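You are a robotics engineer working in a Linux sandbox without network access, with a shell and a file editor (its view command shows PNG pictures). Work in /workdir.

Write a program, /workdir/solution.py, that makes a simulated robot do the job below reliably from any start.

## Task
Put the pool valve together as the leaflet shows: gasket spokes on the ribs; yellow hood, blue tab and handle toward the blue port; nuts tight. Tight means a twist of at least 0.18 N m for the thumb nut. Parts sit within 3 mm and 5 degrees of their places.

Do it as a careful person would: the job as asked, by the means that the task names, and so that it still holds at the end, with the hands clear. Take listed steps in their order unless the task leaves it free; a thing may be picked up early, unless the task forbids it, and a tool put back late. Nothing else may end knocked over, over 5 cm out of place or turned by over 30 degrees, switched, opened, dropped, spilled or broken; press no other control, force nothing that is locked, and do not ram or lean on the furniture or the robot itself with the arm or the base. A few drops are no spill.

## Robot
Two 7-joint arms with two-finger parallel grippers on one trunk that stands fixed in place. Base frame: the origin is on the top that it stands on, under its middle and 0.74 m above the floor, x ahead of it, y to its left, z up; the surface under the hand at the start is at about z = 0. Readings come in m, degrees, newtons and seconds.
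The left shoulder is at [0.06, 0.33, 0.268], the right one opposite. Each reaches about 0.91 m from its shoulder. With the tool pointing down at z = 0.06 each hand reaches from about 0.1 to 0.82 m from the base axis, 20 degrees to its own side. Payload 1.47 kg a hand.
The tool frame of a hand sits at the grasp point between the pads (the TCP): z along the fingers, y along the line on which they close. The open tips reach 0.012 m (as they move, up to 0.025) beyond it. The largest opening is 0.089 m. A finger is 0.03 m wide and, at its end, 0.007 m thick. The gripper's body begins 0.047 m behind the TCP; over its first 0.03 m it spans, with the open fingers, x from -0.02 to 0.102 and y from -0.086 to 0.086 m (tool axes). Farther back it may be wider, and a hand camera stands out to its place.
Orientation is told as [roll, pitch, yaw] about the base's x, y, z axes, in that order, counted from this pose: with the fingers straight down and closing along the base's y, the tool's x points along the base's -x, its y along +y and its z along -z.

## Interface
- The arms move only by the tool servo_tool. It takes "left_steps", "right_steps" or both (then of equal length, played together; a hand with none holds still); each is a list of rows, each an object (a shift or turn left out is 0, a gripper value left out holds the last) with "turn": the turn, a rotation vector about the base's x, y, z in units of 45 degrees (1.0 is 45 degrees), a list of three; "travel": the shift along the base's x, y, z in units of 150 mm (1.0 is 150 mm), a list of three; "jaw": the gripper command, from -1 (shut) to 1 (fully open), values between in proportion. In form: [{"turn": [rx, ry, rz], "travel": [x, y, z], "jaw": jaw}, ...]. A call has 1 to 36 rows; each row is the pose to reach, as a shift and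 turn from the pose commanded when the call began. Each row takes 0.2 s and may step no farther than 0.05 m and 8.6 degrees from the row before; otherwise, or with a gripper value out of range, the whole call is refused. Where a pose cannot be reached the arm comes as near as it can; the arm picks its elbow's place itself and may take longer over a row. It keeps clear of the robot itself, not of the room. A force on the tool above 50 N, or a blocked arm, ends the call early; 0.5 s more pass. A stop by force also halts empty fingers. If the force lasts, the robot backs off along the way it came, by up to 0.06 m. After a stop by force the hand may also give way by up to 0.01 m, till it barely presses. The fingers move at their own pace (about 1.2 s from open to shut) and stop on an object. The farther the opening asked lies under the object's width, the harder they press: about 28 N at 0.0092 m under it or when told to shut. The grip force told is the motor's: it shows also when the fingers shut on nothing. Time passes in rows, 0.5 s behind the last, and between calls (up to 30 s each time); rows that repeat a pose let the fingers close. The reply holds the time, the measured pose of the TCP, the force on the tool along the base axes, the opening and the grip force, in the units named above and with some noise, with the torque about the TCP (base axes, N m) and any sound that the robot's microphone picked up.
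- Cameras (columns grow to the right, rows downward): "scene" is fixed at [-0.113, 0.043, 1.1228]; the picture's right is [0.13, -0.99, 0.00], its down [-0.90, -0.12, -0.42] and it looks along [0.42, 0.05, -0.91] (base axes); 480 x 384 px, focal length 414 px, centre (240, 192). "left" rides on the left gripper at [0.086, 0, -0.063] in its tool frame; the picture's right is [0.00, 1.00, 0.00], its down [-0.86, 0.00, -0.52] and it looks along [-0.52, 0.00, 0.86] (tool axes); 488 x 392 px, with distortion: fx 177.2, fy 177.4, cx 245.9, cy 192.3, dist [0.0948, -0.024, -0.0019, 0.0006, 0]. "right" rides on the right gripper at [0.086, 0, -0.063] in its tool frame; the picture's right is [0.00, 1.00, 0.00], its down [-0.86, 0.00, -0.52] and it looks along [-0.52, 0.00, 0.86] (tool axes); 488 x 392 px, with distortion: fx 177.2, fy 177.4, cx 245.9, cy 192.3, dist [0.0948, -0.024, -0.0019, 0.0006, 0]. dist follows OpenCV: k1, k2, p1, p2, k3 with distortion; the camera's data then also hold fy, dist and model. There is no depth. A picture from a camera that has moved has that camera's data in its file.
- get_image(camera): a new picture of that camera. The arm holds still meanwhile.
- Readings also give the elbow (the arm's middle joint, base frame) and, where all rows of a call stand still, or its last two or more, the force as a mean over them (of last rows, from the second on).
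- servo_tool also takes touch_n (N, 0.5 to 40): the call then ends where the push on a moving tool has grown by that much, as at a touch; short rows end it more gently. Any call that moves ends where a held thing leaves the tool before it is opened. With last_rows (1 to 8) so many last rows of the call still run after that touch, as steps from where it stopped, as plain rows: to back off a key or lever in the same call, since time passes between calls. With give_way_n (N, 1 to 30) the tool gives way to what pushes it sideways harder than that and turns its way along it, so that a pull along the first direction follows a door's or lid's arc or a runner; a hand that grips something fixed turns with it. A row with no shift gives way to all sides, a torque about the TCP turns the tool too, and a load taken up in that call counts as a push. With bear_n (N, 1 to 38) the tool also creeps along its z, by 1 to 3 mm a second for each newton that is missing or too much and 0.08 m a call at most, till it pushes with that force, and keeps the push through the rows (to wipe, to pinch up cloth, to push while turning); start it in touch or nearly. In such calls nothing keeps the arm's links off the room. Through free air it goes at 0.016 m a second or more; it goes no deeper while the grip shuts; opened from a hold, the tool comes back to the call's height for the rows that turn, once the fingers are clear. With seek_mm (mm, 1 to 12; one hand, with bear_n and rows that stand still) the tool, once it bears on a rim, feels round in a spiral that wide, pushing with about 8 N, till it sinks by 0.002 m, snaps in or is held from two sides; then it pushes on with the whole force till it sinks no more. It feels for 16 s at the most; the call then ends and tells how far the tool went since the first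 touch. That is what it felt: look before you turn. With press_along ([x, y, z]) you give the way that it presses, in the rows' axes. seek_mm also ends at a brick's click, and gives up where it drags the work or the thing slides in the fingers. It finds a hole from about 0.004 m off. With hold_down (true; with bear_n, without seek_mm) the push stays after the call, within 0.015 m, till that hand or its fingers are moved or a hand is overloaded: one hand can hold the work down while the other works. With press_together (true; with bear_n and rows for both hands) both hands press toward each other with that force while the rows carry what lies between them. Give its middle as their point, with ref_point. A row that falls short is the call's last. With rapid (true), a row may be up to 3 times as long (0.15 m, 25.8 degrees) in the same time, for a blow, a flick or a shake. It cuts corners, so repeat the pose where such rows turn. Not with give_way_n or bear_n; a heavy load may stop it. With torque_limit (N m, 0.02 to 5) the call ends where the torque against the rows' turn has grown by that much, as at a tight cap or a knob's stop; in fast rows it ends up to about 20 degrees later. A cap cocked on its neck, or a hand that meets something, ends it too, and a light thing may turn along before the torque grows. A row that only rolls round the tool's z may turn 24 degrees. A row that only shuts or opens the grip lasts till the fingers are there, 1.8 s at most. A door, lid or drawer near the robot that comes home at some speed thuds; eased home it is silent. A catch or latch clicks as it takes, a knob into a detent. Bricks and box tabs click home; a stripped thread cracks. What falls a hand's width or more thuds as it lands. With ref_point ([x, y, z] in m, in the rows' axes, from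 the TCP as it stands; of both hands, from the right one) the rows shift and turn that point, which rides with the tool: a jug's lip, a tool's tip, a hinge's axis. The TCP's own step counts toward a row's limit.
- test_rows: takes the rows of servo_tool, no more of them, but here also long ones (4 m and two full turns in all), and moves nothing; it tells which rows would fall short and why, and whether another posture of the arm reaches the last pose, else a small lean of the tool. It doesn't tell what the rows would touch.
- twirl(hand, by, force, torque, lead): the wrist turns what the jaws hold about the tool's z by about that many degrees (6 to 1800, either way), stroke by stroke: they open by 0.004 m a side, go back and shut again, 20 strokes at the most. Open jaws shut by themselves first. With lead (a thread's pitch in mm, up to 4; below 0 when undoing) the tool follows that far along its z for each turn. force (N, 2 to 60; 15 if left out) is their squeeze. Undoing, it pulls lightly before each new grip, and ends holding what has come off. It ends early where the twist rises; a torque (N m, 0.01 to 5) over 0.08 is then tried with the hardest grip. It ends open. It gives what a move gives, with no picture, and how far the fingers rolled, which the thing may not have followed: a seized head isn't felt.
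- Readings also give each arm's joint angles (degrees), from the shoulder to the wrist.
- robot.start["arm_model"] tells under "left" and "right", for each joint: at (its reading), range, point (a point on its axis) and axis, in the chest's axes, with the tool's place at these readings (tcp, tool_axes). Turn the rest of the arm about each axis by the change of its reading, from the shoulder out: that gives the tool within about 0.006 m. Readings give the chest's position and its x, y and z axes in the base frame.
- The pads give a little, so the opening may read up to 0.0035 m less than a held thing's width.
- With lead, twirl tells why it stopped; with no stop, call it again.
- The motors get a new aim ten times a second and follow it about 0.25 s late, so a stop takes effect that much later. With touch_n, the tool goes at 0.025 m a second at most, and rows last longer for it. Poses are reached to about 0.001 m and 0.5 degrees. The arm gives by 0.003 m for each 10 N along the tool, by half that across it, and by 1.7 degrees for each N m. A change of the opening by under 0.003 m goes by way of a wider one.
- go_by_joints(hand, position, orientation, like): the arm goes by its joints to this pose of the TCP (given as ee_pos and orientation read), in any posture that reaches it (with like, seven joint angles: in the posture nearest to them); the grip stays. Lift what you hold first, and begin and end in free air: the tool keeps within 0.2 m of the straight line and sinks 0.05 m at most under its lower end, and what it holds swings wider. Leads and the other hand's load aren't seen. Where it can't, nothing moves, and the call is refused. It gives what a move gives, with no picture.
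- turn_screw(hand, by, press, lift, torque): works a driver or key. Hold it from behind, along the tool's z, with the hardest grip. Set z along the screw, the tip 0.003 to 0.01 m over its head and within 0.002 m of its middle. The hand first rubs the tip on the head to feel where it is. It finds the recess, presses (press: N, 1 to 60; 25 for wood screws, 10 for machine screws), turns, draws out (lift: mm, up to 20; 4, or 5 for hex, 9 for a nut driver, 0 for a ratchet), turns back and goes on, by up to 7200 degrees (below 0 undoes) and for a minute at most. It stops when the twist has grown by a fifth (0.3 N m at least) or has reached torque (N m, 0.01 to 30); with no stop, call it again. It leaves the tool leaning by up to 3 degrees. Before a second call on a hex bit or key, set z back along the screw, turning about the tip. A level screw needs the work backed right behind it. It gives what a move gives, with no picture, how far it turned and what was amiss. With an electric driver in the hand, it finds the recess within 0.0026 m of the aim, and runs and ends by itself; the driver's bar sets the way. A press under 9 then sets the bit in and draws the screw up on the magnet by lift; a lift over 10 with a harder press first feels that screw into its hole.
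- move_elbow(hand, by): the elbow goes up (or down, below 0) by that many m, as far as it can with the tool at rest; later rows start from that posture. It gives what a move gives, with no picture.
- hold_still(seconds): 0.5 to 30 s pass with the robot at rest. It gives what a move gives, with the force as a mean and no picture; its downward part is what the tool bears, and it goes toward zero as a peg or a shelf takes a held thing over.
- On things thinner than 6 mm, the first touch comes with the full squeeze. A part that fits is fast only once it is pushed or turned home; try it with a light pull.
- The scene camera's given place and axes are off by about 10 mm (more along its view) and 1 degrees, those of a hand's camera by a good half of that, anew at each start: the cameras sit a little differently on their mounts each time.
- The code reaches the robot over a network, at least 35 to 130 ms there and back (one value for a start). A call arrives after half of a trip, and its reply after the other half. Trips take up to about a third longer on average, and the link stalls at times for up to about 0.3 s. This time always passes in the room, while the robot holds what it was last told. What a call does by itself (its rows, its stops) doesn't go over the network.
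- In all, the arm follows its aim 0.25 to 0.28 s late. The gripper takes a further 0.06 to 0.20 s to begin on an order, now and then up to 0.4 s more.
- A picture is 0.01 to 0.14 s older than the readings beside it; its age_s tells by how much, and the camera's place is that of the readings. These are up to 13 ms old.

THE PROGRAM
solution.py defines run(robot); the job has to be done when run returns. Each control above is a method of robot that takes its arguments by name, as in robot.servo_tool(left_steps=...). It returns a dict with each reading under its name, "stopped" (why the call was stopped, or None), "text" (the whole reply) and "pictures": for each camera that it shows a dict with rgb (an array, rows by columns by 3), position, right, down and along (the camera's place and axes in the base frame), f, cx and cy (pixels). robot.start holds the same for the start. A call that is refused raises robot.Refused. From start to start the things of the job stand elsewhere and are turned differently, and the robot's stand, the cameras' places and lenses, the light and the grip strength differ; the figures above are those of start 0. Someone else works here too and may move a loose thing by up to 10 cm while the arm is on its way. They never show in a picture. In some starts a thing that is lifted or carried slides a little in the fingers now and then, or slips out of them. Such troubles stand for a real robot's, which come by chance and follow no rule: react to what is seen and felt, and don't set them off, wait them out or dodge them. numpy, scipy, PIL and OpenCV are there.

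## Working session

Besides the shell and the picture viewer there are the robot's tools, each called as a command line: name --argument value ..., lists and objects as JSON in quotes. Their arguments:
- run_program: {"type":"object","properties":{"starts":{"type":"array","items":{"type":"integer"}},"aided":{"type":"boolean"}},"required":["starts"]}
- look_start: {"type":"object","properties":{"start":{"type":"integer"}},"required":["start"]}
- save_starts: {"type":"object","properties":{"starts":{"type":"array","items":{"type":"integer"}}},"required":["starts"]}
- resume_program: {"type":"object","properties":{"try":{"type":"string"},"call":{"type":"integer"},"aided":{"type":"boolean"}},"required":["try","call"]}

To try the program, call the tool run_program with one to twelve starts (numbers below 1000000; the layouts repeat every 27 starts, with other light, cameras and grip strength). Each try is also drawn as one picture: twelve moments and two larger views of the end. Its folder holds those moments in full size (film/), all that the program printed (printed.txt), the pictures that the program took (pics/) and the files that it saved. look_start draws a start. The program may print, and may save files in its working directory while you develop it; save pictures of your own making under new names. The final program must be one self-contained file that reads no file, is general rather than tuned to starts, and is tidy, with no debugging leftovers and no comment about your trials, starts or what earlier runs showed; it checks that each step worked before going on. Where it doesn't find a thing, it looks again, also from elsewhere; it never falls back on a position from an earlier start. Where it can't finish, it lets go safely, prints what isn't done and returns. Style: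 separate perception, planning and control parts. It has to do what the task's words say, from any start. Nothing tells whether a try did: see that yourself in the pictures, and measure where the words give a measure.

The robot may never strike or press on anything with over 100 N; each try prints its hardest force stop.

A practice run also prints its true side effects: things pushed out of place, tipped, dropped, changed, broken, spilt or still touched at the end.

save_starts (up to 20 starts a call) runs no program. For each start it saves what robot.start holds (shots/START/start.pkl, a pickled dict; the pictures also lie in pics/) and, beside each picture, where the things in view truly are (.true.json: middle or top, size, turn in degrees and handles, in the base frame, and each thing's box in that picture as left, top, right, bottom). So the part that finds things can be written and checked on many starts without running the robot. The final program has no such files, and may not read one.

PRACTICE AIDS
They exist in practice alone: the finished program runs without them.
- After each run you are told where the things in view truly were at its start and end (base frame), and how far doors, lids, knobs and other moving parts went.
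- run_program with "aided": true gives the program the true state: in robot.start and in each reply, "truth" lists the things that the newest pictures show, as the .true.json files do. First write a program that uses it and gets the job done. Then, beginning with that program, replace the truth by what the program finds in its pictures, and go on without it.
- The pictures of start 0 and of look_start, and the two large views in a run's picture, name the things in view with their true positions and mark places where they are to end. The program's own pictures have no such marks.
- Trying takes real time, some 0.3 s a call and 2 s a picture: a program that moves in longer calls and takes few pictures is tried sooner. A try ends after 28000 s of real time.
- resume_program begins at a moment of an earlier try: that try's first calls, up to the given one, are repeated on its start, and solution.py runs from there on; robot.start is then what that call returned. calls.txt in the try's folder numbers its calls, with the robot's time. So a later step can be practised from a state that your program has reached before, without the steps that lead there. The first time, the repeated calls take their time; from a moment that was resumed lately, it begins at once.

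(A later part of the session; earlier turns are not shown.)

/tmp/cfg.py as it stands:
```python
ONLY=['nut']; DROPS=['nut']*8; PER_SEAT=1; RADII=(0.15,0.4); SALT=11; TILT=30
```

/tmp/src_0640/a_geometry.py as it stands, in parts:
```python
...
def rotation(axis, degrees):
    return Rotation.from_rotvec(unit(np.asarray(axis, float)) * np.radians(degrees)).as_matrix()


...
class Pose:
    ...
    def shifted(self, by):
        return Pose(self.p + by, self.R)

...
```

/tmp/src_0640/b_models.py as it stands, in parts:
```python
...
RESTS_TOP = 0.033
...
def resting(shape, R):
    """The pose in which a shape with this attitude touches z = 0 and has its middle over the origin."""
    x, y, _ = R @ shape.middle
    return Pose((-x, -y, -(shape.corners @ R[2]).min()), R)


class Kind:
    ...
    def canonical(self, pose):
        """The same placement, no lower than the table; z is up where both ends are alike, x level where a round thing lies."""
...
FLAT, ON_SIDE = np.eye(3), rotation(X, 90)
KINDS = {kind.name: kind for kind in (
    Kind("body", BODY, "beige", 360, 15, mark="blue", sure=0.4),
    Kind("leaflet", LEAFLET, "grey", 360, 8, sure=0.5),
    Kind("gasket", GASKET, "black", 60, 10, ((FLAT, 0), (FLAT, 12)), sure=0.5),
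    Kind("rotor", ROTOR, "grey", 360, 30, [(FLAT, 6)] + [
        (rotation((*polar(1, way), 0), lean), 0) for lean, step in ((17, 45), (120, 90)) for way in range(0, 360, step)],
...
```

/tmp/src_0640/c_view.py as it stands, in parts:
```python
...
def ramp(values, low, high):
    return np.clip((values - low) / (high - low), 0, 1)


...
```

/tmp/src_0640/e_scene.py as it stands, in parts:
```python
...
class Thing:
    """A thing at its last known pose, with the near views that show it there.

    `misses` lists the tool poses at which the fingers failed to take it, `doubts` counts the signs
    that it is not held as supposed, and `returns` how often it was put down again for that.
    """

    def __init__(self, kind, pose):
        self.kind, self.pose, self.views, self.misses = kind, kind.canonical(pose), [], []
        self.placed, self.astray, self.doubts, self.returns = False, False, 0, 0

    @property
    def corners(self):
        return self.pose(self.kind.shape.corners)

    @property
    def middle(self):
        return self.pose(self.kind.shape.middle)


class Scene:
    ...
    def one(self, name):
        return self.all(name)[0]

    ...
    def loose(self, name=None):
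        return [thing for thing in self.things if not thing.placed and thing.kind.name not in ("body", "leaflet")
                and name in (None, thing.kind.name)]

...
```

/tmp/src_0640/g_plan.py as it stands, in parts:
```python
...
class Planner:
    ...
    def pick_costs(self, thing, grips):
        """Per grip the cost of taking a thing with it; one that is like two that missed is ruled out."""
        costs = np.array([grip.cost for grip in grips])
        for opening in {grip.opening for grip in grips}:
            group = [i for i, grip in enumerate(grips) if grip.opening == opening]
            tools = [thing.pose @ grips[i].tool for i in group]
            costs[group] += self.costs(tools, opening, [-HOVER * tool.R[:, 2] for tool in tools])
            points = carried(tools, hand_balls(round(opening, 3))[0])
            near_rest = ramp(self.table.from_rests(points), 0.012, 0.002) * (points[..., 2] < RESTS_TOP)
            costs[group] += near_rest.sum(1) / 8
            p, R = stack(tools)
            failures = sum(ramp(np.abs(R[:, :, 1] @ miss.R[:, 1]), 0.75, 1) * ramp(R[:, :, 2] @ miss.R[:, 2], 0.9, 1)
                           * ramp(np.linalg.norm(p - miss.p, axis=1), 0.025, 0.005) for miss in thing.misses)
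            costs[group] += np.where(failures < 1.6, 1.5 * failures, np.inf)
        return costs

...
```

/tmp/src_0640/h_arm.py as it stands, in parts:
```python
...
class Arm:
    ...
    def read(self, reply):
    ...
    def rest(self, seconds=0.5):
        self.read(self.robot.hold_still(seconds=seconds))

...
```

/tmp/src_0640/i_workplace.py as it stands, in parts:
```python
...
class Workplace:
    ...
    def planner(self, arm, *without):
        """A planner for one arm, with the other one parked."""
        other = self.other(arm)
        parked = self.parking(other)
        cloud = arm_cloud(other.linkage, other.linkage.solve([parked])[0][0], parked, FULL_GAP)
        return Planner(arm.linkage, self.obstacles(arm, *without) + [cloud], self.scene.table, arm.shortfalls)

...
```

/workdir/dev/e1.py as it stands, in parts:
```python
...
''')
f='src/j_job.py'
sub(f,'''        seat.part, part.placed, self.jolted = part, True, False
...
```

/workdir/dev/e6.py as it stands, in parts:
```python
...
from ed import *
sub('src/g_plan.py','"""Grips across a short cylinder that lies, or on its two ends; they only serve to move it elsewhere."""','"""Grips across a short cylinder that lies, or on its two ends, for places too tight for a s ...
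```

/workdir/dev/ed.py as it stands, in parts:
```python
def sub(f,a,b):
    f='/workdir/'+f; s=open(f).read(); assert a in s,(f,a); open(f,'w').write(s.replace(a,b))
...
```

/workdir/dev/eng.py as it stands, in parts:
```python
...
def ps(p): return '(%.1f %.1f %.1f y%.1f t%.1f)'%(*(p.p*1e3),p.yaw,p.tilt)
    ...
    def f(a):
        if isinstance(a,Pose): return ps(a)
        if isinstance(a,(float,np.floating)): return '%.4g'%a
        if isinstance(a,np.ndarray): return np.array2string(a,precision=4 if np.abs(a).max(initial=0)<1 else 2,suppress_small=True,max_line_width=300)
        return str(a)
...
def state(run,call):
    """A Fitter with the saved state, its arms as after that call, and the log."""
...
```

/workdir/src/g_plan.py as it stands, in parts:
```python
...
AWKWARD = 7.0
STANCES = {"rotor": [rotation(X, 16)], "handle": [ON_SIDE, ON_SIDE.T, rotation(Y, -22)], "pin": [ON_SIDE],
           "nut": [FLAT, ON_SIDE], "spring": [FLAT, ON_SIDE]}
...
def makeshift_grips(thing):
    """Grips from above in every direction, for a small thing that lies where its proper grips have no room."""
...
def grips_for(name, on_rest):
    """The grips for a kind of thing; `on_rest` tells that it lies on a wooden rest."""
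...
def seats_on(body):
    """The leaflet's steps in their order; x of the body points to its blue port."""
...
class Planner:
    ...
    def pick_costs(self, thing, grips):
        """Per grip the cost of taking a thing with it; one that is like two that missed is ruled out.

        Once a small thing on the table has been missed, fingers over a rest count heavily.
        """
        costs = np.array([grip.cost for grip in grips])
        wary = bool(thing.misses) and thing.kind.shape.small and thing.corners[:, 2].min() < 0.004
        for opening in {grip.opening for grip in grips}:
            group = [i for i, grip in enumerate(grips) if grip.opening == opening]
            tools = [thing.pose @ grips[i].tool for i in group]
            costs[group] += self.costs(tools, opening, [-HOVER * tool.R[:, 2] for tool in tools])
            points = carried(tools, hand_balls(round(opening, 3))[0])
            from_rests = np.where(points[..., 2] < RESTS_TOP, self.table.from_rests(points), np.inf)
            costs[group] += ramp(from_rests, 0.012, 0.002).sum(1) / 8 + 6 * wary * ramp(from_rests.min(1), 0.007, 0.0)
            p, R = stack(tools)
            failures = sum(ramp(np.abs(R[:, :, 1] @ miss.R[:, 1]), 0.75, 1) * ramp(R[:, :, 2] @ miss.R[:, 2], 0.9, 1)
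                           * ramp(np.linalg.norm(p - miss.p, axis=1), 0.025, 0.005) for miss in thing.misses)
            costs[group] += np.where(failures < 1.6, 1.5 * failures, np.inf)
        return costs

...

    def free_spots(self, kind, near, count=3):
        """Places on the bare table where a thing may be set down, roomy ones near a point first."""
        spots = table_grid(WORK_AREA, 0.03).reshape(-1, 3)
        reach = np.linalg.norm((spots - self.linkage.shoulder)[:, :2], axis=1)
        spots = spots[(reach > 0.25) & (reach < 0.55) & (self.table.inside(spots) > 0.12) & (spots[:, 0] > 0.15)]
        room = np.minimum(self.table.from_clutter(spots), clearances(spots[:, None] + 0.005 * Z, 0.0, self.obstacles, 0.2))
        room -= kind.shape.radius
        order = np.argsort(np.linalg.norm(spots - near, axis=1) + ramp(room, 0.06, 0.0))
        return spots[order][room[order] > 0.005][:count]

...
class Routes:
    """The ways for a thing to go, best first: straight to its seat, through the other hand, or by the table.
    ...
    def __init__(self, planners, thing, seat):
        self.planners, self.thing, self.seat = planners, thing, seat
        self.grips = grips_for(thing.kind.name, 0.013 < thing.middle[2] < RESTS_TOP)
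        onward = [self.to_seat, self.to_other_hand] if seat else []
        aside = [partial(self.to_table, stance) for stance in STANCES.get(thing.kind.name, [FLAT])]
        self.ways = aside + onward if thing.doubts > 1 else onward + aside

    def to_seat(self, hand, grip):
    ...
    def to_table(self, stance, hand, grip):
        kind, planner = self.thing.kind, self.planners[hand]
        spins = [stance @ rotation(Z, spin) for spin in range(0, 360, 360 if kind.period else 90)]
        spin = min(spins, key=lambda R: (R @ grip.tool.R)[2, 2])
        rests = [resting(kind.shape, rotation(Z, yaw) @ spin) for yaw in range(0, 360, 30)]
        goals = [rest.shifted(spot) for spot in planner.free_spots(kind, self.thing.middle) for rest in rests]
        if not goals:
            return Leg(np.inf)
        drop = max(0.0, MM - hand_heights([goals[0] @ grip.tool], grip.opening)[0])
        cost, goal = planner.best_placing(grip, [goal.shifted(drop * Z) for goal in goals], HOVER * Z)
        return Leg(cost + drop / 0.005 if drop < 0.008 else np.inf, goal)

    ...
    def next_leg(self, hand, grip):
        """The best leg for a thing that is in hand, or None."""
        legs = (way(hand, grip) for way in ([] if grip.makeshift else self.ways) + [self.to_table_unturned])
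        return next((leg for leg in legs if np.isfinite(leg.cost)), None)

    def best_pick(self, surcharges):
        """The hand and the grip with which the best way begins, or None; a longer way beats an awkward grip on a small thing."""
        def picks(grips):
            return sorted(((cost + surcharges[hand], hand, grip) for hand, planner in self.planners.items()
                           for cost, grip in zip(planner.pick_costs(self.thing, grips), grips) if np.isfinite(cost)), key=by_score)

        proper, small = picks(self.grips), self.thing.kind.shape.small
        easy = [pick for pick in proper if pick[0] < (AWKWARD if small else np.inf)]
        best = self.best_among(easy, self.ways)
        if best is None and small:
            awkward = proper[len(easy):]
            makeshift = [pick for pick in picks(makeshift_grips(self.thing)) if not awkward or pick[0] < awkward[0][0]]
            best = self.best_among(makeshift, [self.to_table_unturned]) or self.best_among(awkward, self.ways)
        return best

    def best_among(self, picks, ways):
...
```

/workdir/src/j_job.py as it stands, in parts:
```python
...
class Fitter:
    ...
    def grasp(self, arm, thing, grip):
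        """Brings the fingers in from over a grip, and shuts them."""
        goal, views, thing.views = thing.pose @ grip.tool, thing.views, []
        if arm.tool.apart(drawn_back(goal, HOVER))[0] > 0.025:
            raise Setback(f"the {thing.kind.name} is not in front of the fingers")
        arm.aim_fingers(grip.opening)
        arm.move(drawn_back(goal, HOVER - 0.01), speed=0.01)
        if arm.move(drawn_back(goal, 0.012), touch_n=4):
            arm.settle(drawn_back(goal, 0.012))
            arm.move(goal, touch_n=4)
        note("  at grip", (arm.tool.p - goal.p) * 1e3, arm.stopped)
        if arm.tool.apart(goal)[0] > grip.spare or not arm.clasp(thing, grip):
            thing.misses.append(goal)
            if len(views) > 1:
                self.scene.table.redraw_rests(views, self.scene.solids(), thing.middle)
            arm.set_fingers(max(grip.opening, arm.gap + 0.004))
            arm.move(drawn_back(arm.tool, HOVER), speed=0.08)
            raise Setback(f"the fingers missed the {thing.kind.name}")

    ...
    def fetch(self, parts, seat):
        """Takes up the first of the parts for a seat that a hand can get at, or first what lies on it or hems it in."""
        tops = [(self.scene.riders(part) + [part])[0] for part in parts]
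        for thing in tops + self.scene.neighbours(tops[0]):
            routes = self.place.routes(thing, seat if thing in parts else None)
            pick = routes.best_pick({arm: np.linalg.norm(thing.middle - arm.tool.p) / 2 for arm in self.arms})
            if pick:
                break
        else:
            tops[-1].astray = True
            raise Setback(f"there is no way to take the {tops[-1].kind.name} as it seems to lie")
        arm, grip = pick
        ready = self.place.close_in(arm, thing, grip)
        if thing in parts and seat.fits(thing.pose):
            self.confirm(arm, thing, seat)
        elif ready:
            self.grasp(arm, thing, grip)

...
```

View /workdir/o.png

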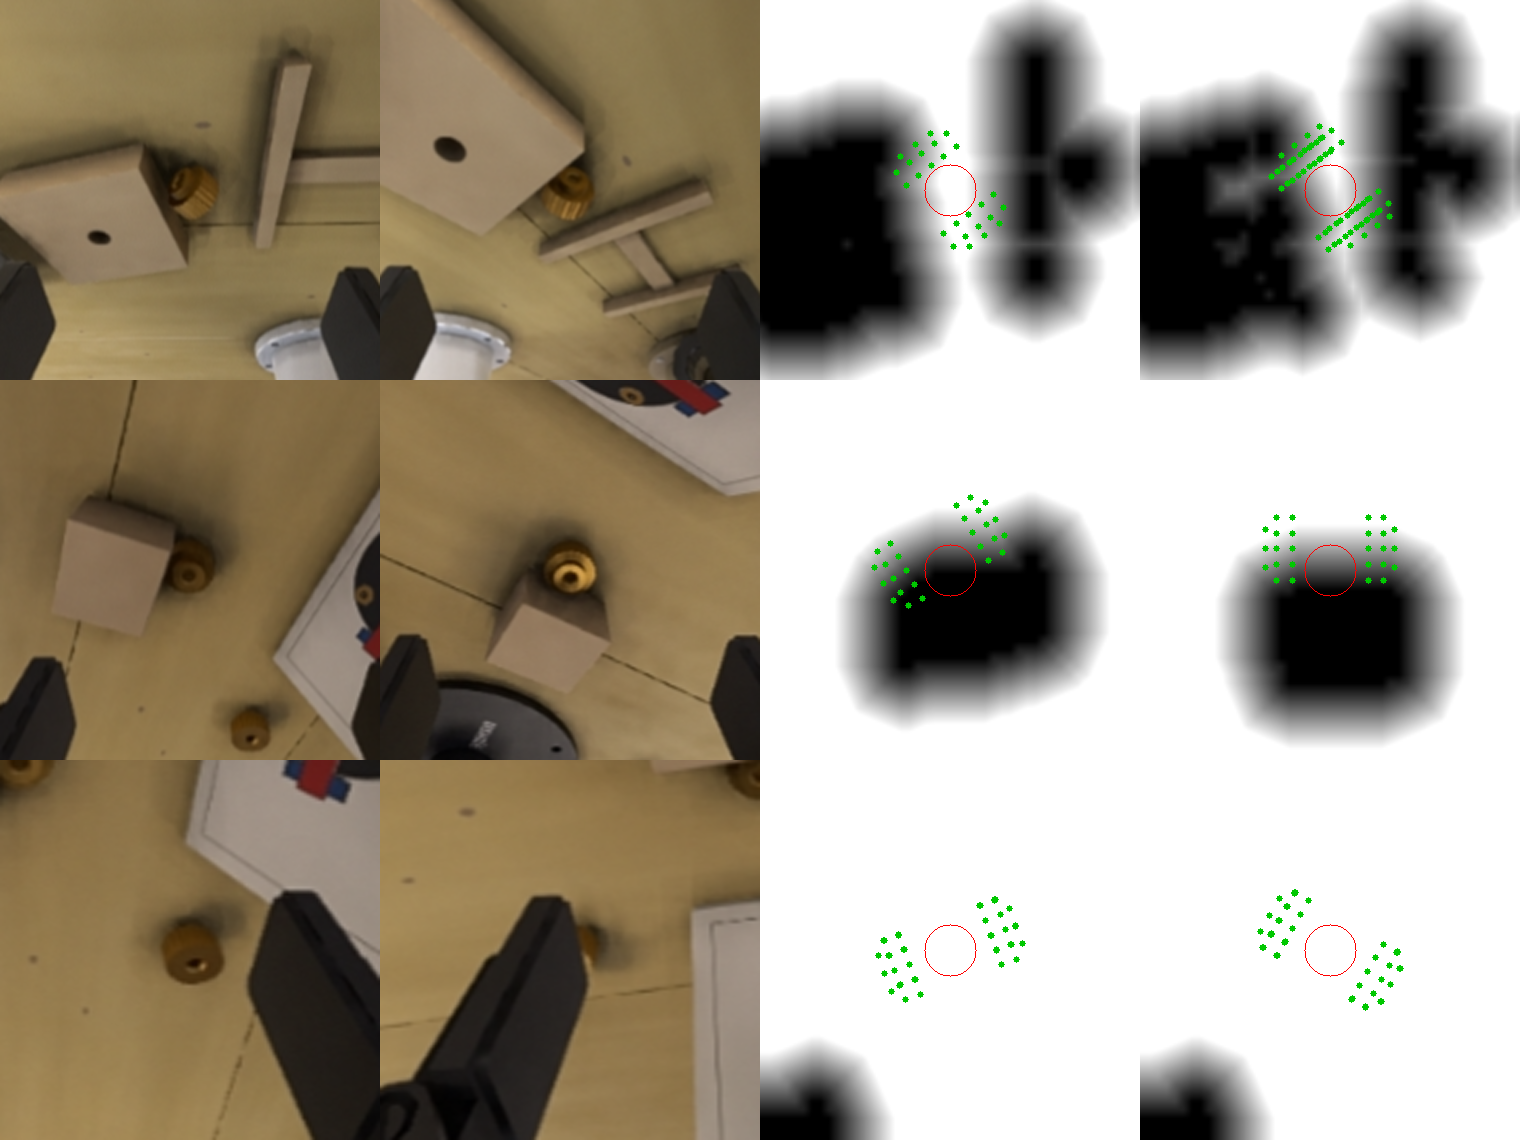

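```bash
cd /workdir && cat > /tmp/e5.py <<'EOF'
import sys; sys.path.append('dev')
from ed import sub
sub('src/e_scene.py','''    @property
    def middle(self):
        return self.pose(self.kind.shape.middle)
''','''    @property
    def middle(self):
        return self.pose(self.kind.shape.middle)

    @property
    def elusive(self):
        """Whether it is a small thing on the table that the fingers have missed."""
        return bool(self.misses) and self.kind.shape.small and self.corners[:, 2].min() < 0.004
''')
sub('src/g_plan.py','''        """Per grip the cost of taking a thing with it; one that is like two that missed is ruled out.

        Once a small thing on the table has been missed, fingers over a rest count heavily.
        """
        costs = np.array([grip.cost for grip in grips])
        wary = bool(thing.misses) and thing.kind.shape.small and thing.corners[:, 2].min() < 0.004
''','''        """Per grip the cost of taking a thing with it; one that is like two that missed is ruled out."""
        costs = np.array([grip.cost for grip in grips])
''')
sub('src/g_plan.py','''6 * wary * ramp''','''6 * thing.elusive * ramp''')
sub('src/g_plan.py','''        easy = [pick for pick in proper if pick[0] < (AWKWARD if small else np.inf)]
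''','''        easy = [pick for pick in proper if pick[0] < AWKWARD - 3 * self.thing.elusive or not small]
''')
sub('src/j_job.py','''            if len(views) > 1:
                self.scene.table.redraw''','''            if thing.elusive and len(views) > 1:
                self.scene.table.redraw''')

# dead ends
sub('src/g_plan.py','''        self.planners, self.thing, self.seat = planners, thing, seat
        self.grips = grips_for(thing.kind.name, 0.013 < thing.middle[2] < RESTS_TOP)
        onward = [self.to_seat, self.to_other_hand] if seat else []
        aside = [partial(self.to_table, stance) for stance in STANCES.get(thing.kind.name, [FLAT])]
        self.ways = aside + onward if thing.doubts > 1 else onward + aside
''','''        self.planners, self.thing, self.seat, self.dead_ends = planners, thing, seat, []
        self.grips = grips_for(thing.kind.name, 0.013 < thing.middle[2] < RESTS_TOP)
        self.onward = [self.to_seat, self.to_other_hand] if seat else []
        aside = [partial(self.to_table, stance) for stance in STANCES.get(thing.kind.name, [FLAT])]
        self.ways = aside + self.onward if thing.doubts > 1 else self.onward + aside
''')
sub('src/g_plan.py','''        goals = [rest.shifted(spot) for spot in planner.free_spots(kind, self.thing.middle) for rest in rests]
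''','''        goals = [rest.shifted(spot) for spot in planner.free_spots(kind, self.thing.middle, self.dead_ends) for rest in rests]
''')
sub('src/g_plan.py','''    def free_spots(self, kind, near, count=3):
        """Places on the bare table where a thing may be set down, roomy ones near a point first."""
''','''    def free_spots(self, kind, near, shunned, count=3):
        """Places on the bare table where a thing may be set down, roomy ones near a point and far from some others first."""
''')
sub('src/g_plan.py','''        order = np.argsort(np.linalg.norm(spots - near, axis=1) + ramp(room, 0.06, 0.0))
''','''        aversion = sum(ramp(np.linalg.norm(spots - place, axis=1), 0.1, 0.0) for place in shunned)
        order = np.argsort(np.linalg.norm(spots - near, axis=1) + ramp(room, 0.06, 0.0) + aversion)
''')
sub('src/g_plan.py','''        """The best leg for a thing that is in hand, or None."""
        legs = (way(hand, grip) for way in ([] if grip.makeshift else self.ways) + [self.to_table_unturned])
        return next((leg for leg in legs if np.isfinite(leg.cost)), None)

    def best_pick(self, surcharges):
        """The hand and the grip with which the best way begins, or None; a longer way beats an awkward grip on a small thing."""
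        def picks(grips):
            return sorted(((cost + surcharges[hand], hand, grip) for hand, planner in self.planners.items()
                           for cost, grip in zip(planner.pick_costs(self.thing, grips), grips) if np.isfinite(cost)), key=by_score)

        proper, small = picks(self.grips), self.thing.kind.shape.small
''','''        """The best leg for a thing that is in hand, or None; of places on the table, one is sought from which it can go on."""
        tried = []
        for _ in range(5):
            legs = (way(hand, grip) for way in ([] if grip.makeshift else self.ways) + [self.to_table_unturned])
            leg = next((leg for leg in legs if np.isfinite(leg.cost)), None)
            if leg is None:
                break
            if leg.seat or leg.taken or not self.seat or self.leads_on(leg.goal):
                return leg
            tried.append(leg)
            self.dead_ends.append(leg.goal.p)
        return tried[0] if tried else None

    def leads_on(self, pose):
        """Whether the thing, set down at a pose, could go from there to its seat without a further stop on the table."""
        routes = Routes(self.planners, Thing(self.thing.kind, pose), self.seat)
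        return routes.best_among([pick for pick in routes.picks(routes.grips) if pick[0] < AWKWARD], routes.onward) is not None

    def picks(self, grips):
        """(cost, hand, grip) of the ways to take the thing up, cheapest first; a hand that is near is preferred."""
        return sorted(((cost + np.linalg.norm(self.thing.middle - hand.tool.p) / 2, hand, grip) for hand, planner in self.planners.items()
                       for cost, grip in zip(planner.pick_costs(self.thing, grips), grips) if np.isfinite(cost)), key=by_score)

    def best_pick(self):
        """The hand and the grip with which the best way begins, or None; a longer way beats an awkward grip on a small thing."""
        proper, small = self.picks(self.grips), self.thing.kind.shape.small
''')
sub('src/g_plan.py','''[pick for pick in picks(makeshift_grips(self.thing))''','''[pick for pick in self.picks(makeshift_grips(self.thing))''')
sub('src/j_job.py','''            routes = self.place.routes(thing, seat if thing in parts else None)
            pick = routes.best_pick({arm: np.linalg.norm(thing.middle - arm.tool.p) / 2 for arm in self.arms})
''','''            pick = self.place.routes(thing, seat if thing in parts else None).best_pick()
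''')
EOF
python3 /tmp/e5.py; grep -l "best_pick({" dev/*.py | xargs sed -i -E 's/best_pick\(\{a:0 for a in F\.arms\}\)/best_pick()/g'; export OPENBLAS_NUM_THREADS=1;  python3 dev/t111.py 037_start181 "Pose((0.2918,0.4518,0.012),rotation(Z,-50)@ON_SIDE)" "(244,247)"
cat > dev/t112.py <<'EOF'
exec(open('/workdir/dev/t102.py').read().split("if __name__")[0])
F,L=state('037_start185',max(int(f.split('_')[-1][:-4]) for f in glob.glob('/workdir/runs/037_start185/state_*.pkl'))); sc=F.scene; k=KINDS['nut']
for t in sc.loose('nut'): sc.things.remove(t)
th=Thing(k,resting(k.shape,rotation(Z,-60)@ON_SIDE).shifted((0.212,-0.119,0))); sc.things.append(th)
seat=[s for s in seats_on(sc.one('body').pose) if s.kind is k][-1]
for i in range(3):
    r=F.place.routes(th,seat); t=time.time(); p=r.best_pick(); leg=r.next_leg(*p); print(ps(leg.goal),leg.seat,leg.taken,r.dead_ends,time.time()-t)
    if leg.seat or leg.taken: break
    th.pose=k.canonical(leg.goal)
EOF
python3 dev/t112.py
```

```text
  track nut 0.4913 (292.6 452.2 12.4 y-52.4 t89.9) 2
0.49132418533352396 (292.6 452.2 12.6 y-52.4 t89.9)
choose nut (292.6 452.2 12.6 y-52.4 t89.9) table 3.493 left (285.9 447.0 29.7 y-52.4 t179.9)
makeshift False
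choose nut (292.6 452.2 12.6 y-52.4 t89.9) table 3.493 left (285.9 447.0 29.7 y-52.4 t179.9)
0.11342191696166992
choose nut (292.6 452.2 12.6 y-52.4 t89.9) to_table_unturned 2.838 left (284.3 442.0 30.6 y90.0 t180.0)
makeshift True
choose nut (219.4 -114.7 12.6 y-60.0 t90.0) table 2.243 left (212.0 -119.0 29.7 y-60.0 t180.0)
choose nut (218.5 120.0 12.6 y-90.0 t90.0) to_seat 5.955 left (189.7 120.0 29.9 y-0.0 t135.0)
(218.5 120.0 12.6 y-90.0 t90.0) None None [array([ 0.22, -0.12,  0.01])] 21.761266708374023
choose nut (218.5 120.0 12.6 y-90.0 t90.0) to_seat 5.955 left (189.7 120.0 29.9 y-0.0 t135.0)
(287.3 -53.4 99.5 y-149.7 t0.0) <__main__.Seat object at 0x7fc7c6e6f450> None [] 1.2512328624725342
```

```bash
cd /workdir && python3 - <<'EOF'
import sys; sys.path.append('dev')
from ed import sub
sub('src/g_plan.py','''        return routes.best_among([pick for pick in routes.picks(routes.grips) if pick[0] < AWKWARD], routes.onward) is not None
''','''        return routes.best_among([pick for pick in routes.picks(routes.grips)[:25] if pick[0] < AWKWARD], routes.onward) is not None
''')
EOF
export OPENBLAS_NUM_THREADS=1; (python3 dev/t112.py; python3 dev/t9.py 0 1 2 3 4 5 ) > /tmp/a.txt & python3 dev/t9.py 18 19 20 21 22 > /tmp/b.txt; wait; cat /tmp/a.txt /tmp/b.txt; cat dev/build.py; grep -n -i cap dev/devtail.py src/devtail.py 2>/dev/null
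```

```text
choose nut (219.4 -114.7 12.6 y-60.0 t90.0) table 2.243 left (212.0 -119.0 29.7 y-60.0 t180.0)
choose nut (218.5 120.0 12.6 y-90.0 t90.0) to_seat 5.955 left (189.7 120.0 29.9 y-0.0 t135.0)
(218.5 120.0 12.6 y-90.0 t90.0) None None [array([ 0.22, -0.12,  0.01])] 21.310322999954224
choose nut (218.5 120.0 12.6 y-90.0 t90.0) to_seat 5.955 left (189.7 120.0 29.9 y-0.0 t135.0)
(287.3 -53.4 99.5 y-149.7 t0.0) <__main__.Seat object at 0x7f76ad74b450> None [] 1.1622729301452637
0 gas:r0/1.0 rot:l9/0.4 was:r7/0.7 spr:l0/0.4 cov:l0/0.3 nut:r0/0.0 nut:r7/0.2 nut:r0/0.0 nut:r0/0.0 han:lH0/3.4(3s) pin:r18/1.4
1 gas:l0/1.0 rot:r8/0.4 was:l0/0.7 spr:l0/0.0 cov:l0/0.0 nut:l15/0.4 nut:r0/0.0 nut:r0/0.0 nut:r0/0.3 han:rH0/4.1(3s) pin:r18/1.5
2 gas:r0/1.0 rot:l16/0.1 was:l0/0.8(2s) spr:l0/0.2 cov:l0/0.1 nut:r7/0.2 nut:r0/0.0 nut:r15/0.4 nut:r7/0.4 han:l0/0.2 pin:r18/1.5
3 gas:l0/1.0 rot:r16/0.4 was:l0/0.7 spr:l0/0.0 cov:l0/0.0 nut:r7/0.2 nut:r0/0.3 nut:r0/0.0 nut:r0/0.6 han:l0/0.2 pin:r18/1.9
4 gas:l0/1.8 rot:l2/0.8 was:l0/1.6(3s) spr:l28/0.9 cov:r0/0.0 nut:l0/0.5 nut:l7/1.1(4s) nut:l28/0.7 nut:l0/0.9(2s) han:lH0/3.2(3s) pin:l18/2.7
5 gas:l0/1.9 rot:l18/0.9 was:l7/1.5(3s) spr:l0/1.0(3s) cov:r0/0.4 nut:r7/0.2 nut:r28/1.1 nut:r0/0.0 nut:r15/0.4 han:rH0/4.2(2s) pin:r18/2.9
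18 gas:l0/1.2+rider rot:l1/0.5 was:r0/0.7(3s) spr:r7/0.2 cov:l15/0.4 nut:l0/0.0 nut:l0/0.6 nut:l0/0.2 nut:r0/0.0 han:l0/0.4 pin:r18/1.4
19 gas:l0/1.5 rot:l1/0.7 was:r0/0.7(2s) spr:l7/0.6 cov:l0/0.7 nut:r0/0.0 nut:l0/0.9(2s) nut:l0/0.5 nut:r0/0.0 han:lH0/3.4(4s) pin:r18/1.5
20 gas:l0/1.4 rot:l16/0.6 was:l40/1.4 spr:l0/0.6 cov:r0/0.2 nut:r0/0.0 nut:l0/0.8(3s) nut:r0/0.2 nut:? han:rH0/3.7(3s) pin:r18/2.1
21 gas:r0/1.0 rot:l16/0.7 was:r7/0.7 spr:l0/0.7 cov:r0/0.3 nut:l7/0.3 nut:l7/0.9 nut:r0/0.0 nut:l15/0.6 han:rH0/3.8(5s) pin:r18/1.5
22 gas:r0/1.0 rot:l21/0.4 was:r7/0.7 spr:l0/0.4 cov:l0/0.4 nut:l0/0.0 nut:l15/0.6 nut:r0/0.0 nut:l0/0.3 han:lH0/3.2(2s) pin:r18/1.4
import glob,sys,re
src=''.join(open(f).read()+'\n' for f in sorted(glob.glob('/workdir/src/[a-z]_*.py')))
if 'final' in sys.argv:
    import ast
    lines=src.split('\n'); drop=set()
    for n in ast.walk(ast.parse(src)):
        if isinstance(n,ast.Expr) and isinstance(n.value,ast.Call) and getattr(n.value.func,'id','')=='note': drop|=set(range(n.lineno-1,n.end_lineno))
    src='\n'.join(l for i,l in enumerate(lines) if i not in drop).rstrip()+'\n'
else:
    for extra in sys.argv[1:]:
        if extra.startswith('resume='):
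            run,call=extra[7:].split(':'); src+='RESUME=%r\n'%glob.glob(f'/workdir/runs/{run}*/state_{call}.pkl')[0]
        elif extra=='noscrew': src+='SKIP_SCREW=True\n'
        elif extra.startswith('cap='): src+='CAP=%s\n'%extra[4:]
        elif extra.startswith('stop='): src+='STOP_AT=%s\n'%extra[5:]
        else: src+=open(extra).read()
    src+=open('/workdir/dev/devtail.py').read()
compile(src,'solution.py','exec'); open('/workdir/solution.py','w').write(src); print(len(src.split('\n')),'lines')
dev/devtail.py:31:            if _CLOCK[0] - _STEP[0] > globals().get('CAP', 330): raise SystemError('step too long')
```

```bash
cd /workdir && echo "ONLY=['gasket','rotor','washer','spring','cover','nut','handle','pin']; DROPS=['washer','spring','nut','nut','nut','nut','nut','handle','pin']; PER_SEAT=1; RADII=(0.1,0.36); SALT=13; TILT=25" > /tmp/cfg.py; python3 dev/build.py cap=620 /tmp/cfg.py dev/x_many.py
```

```text
2517 lines
```

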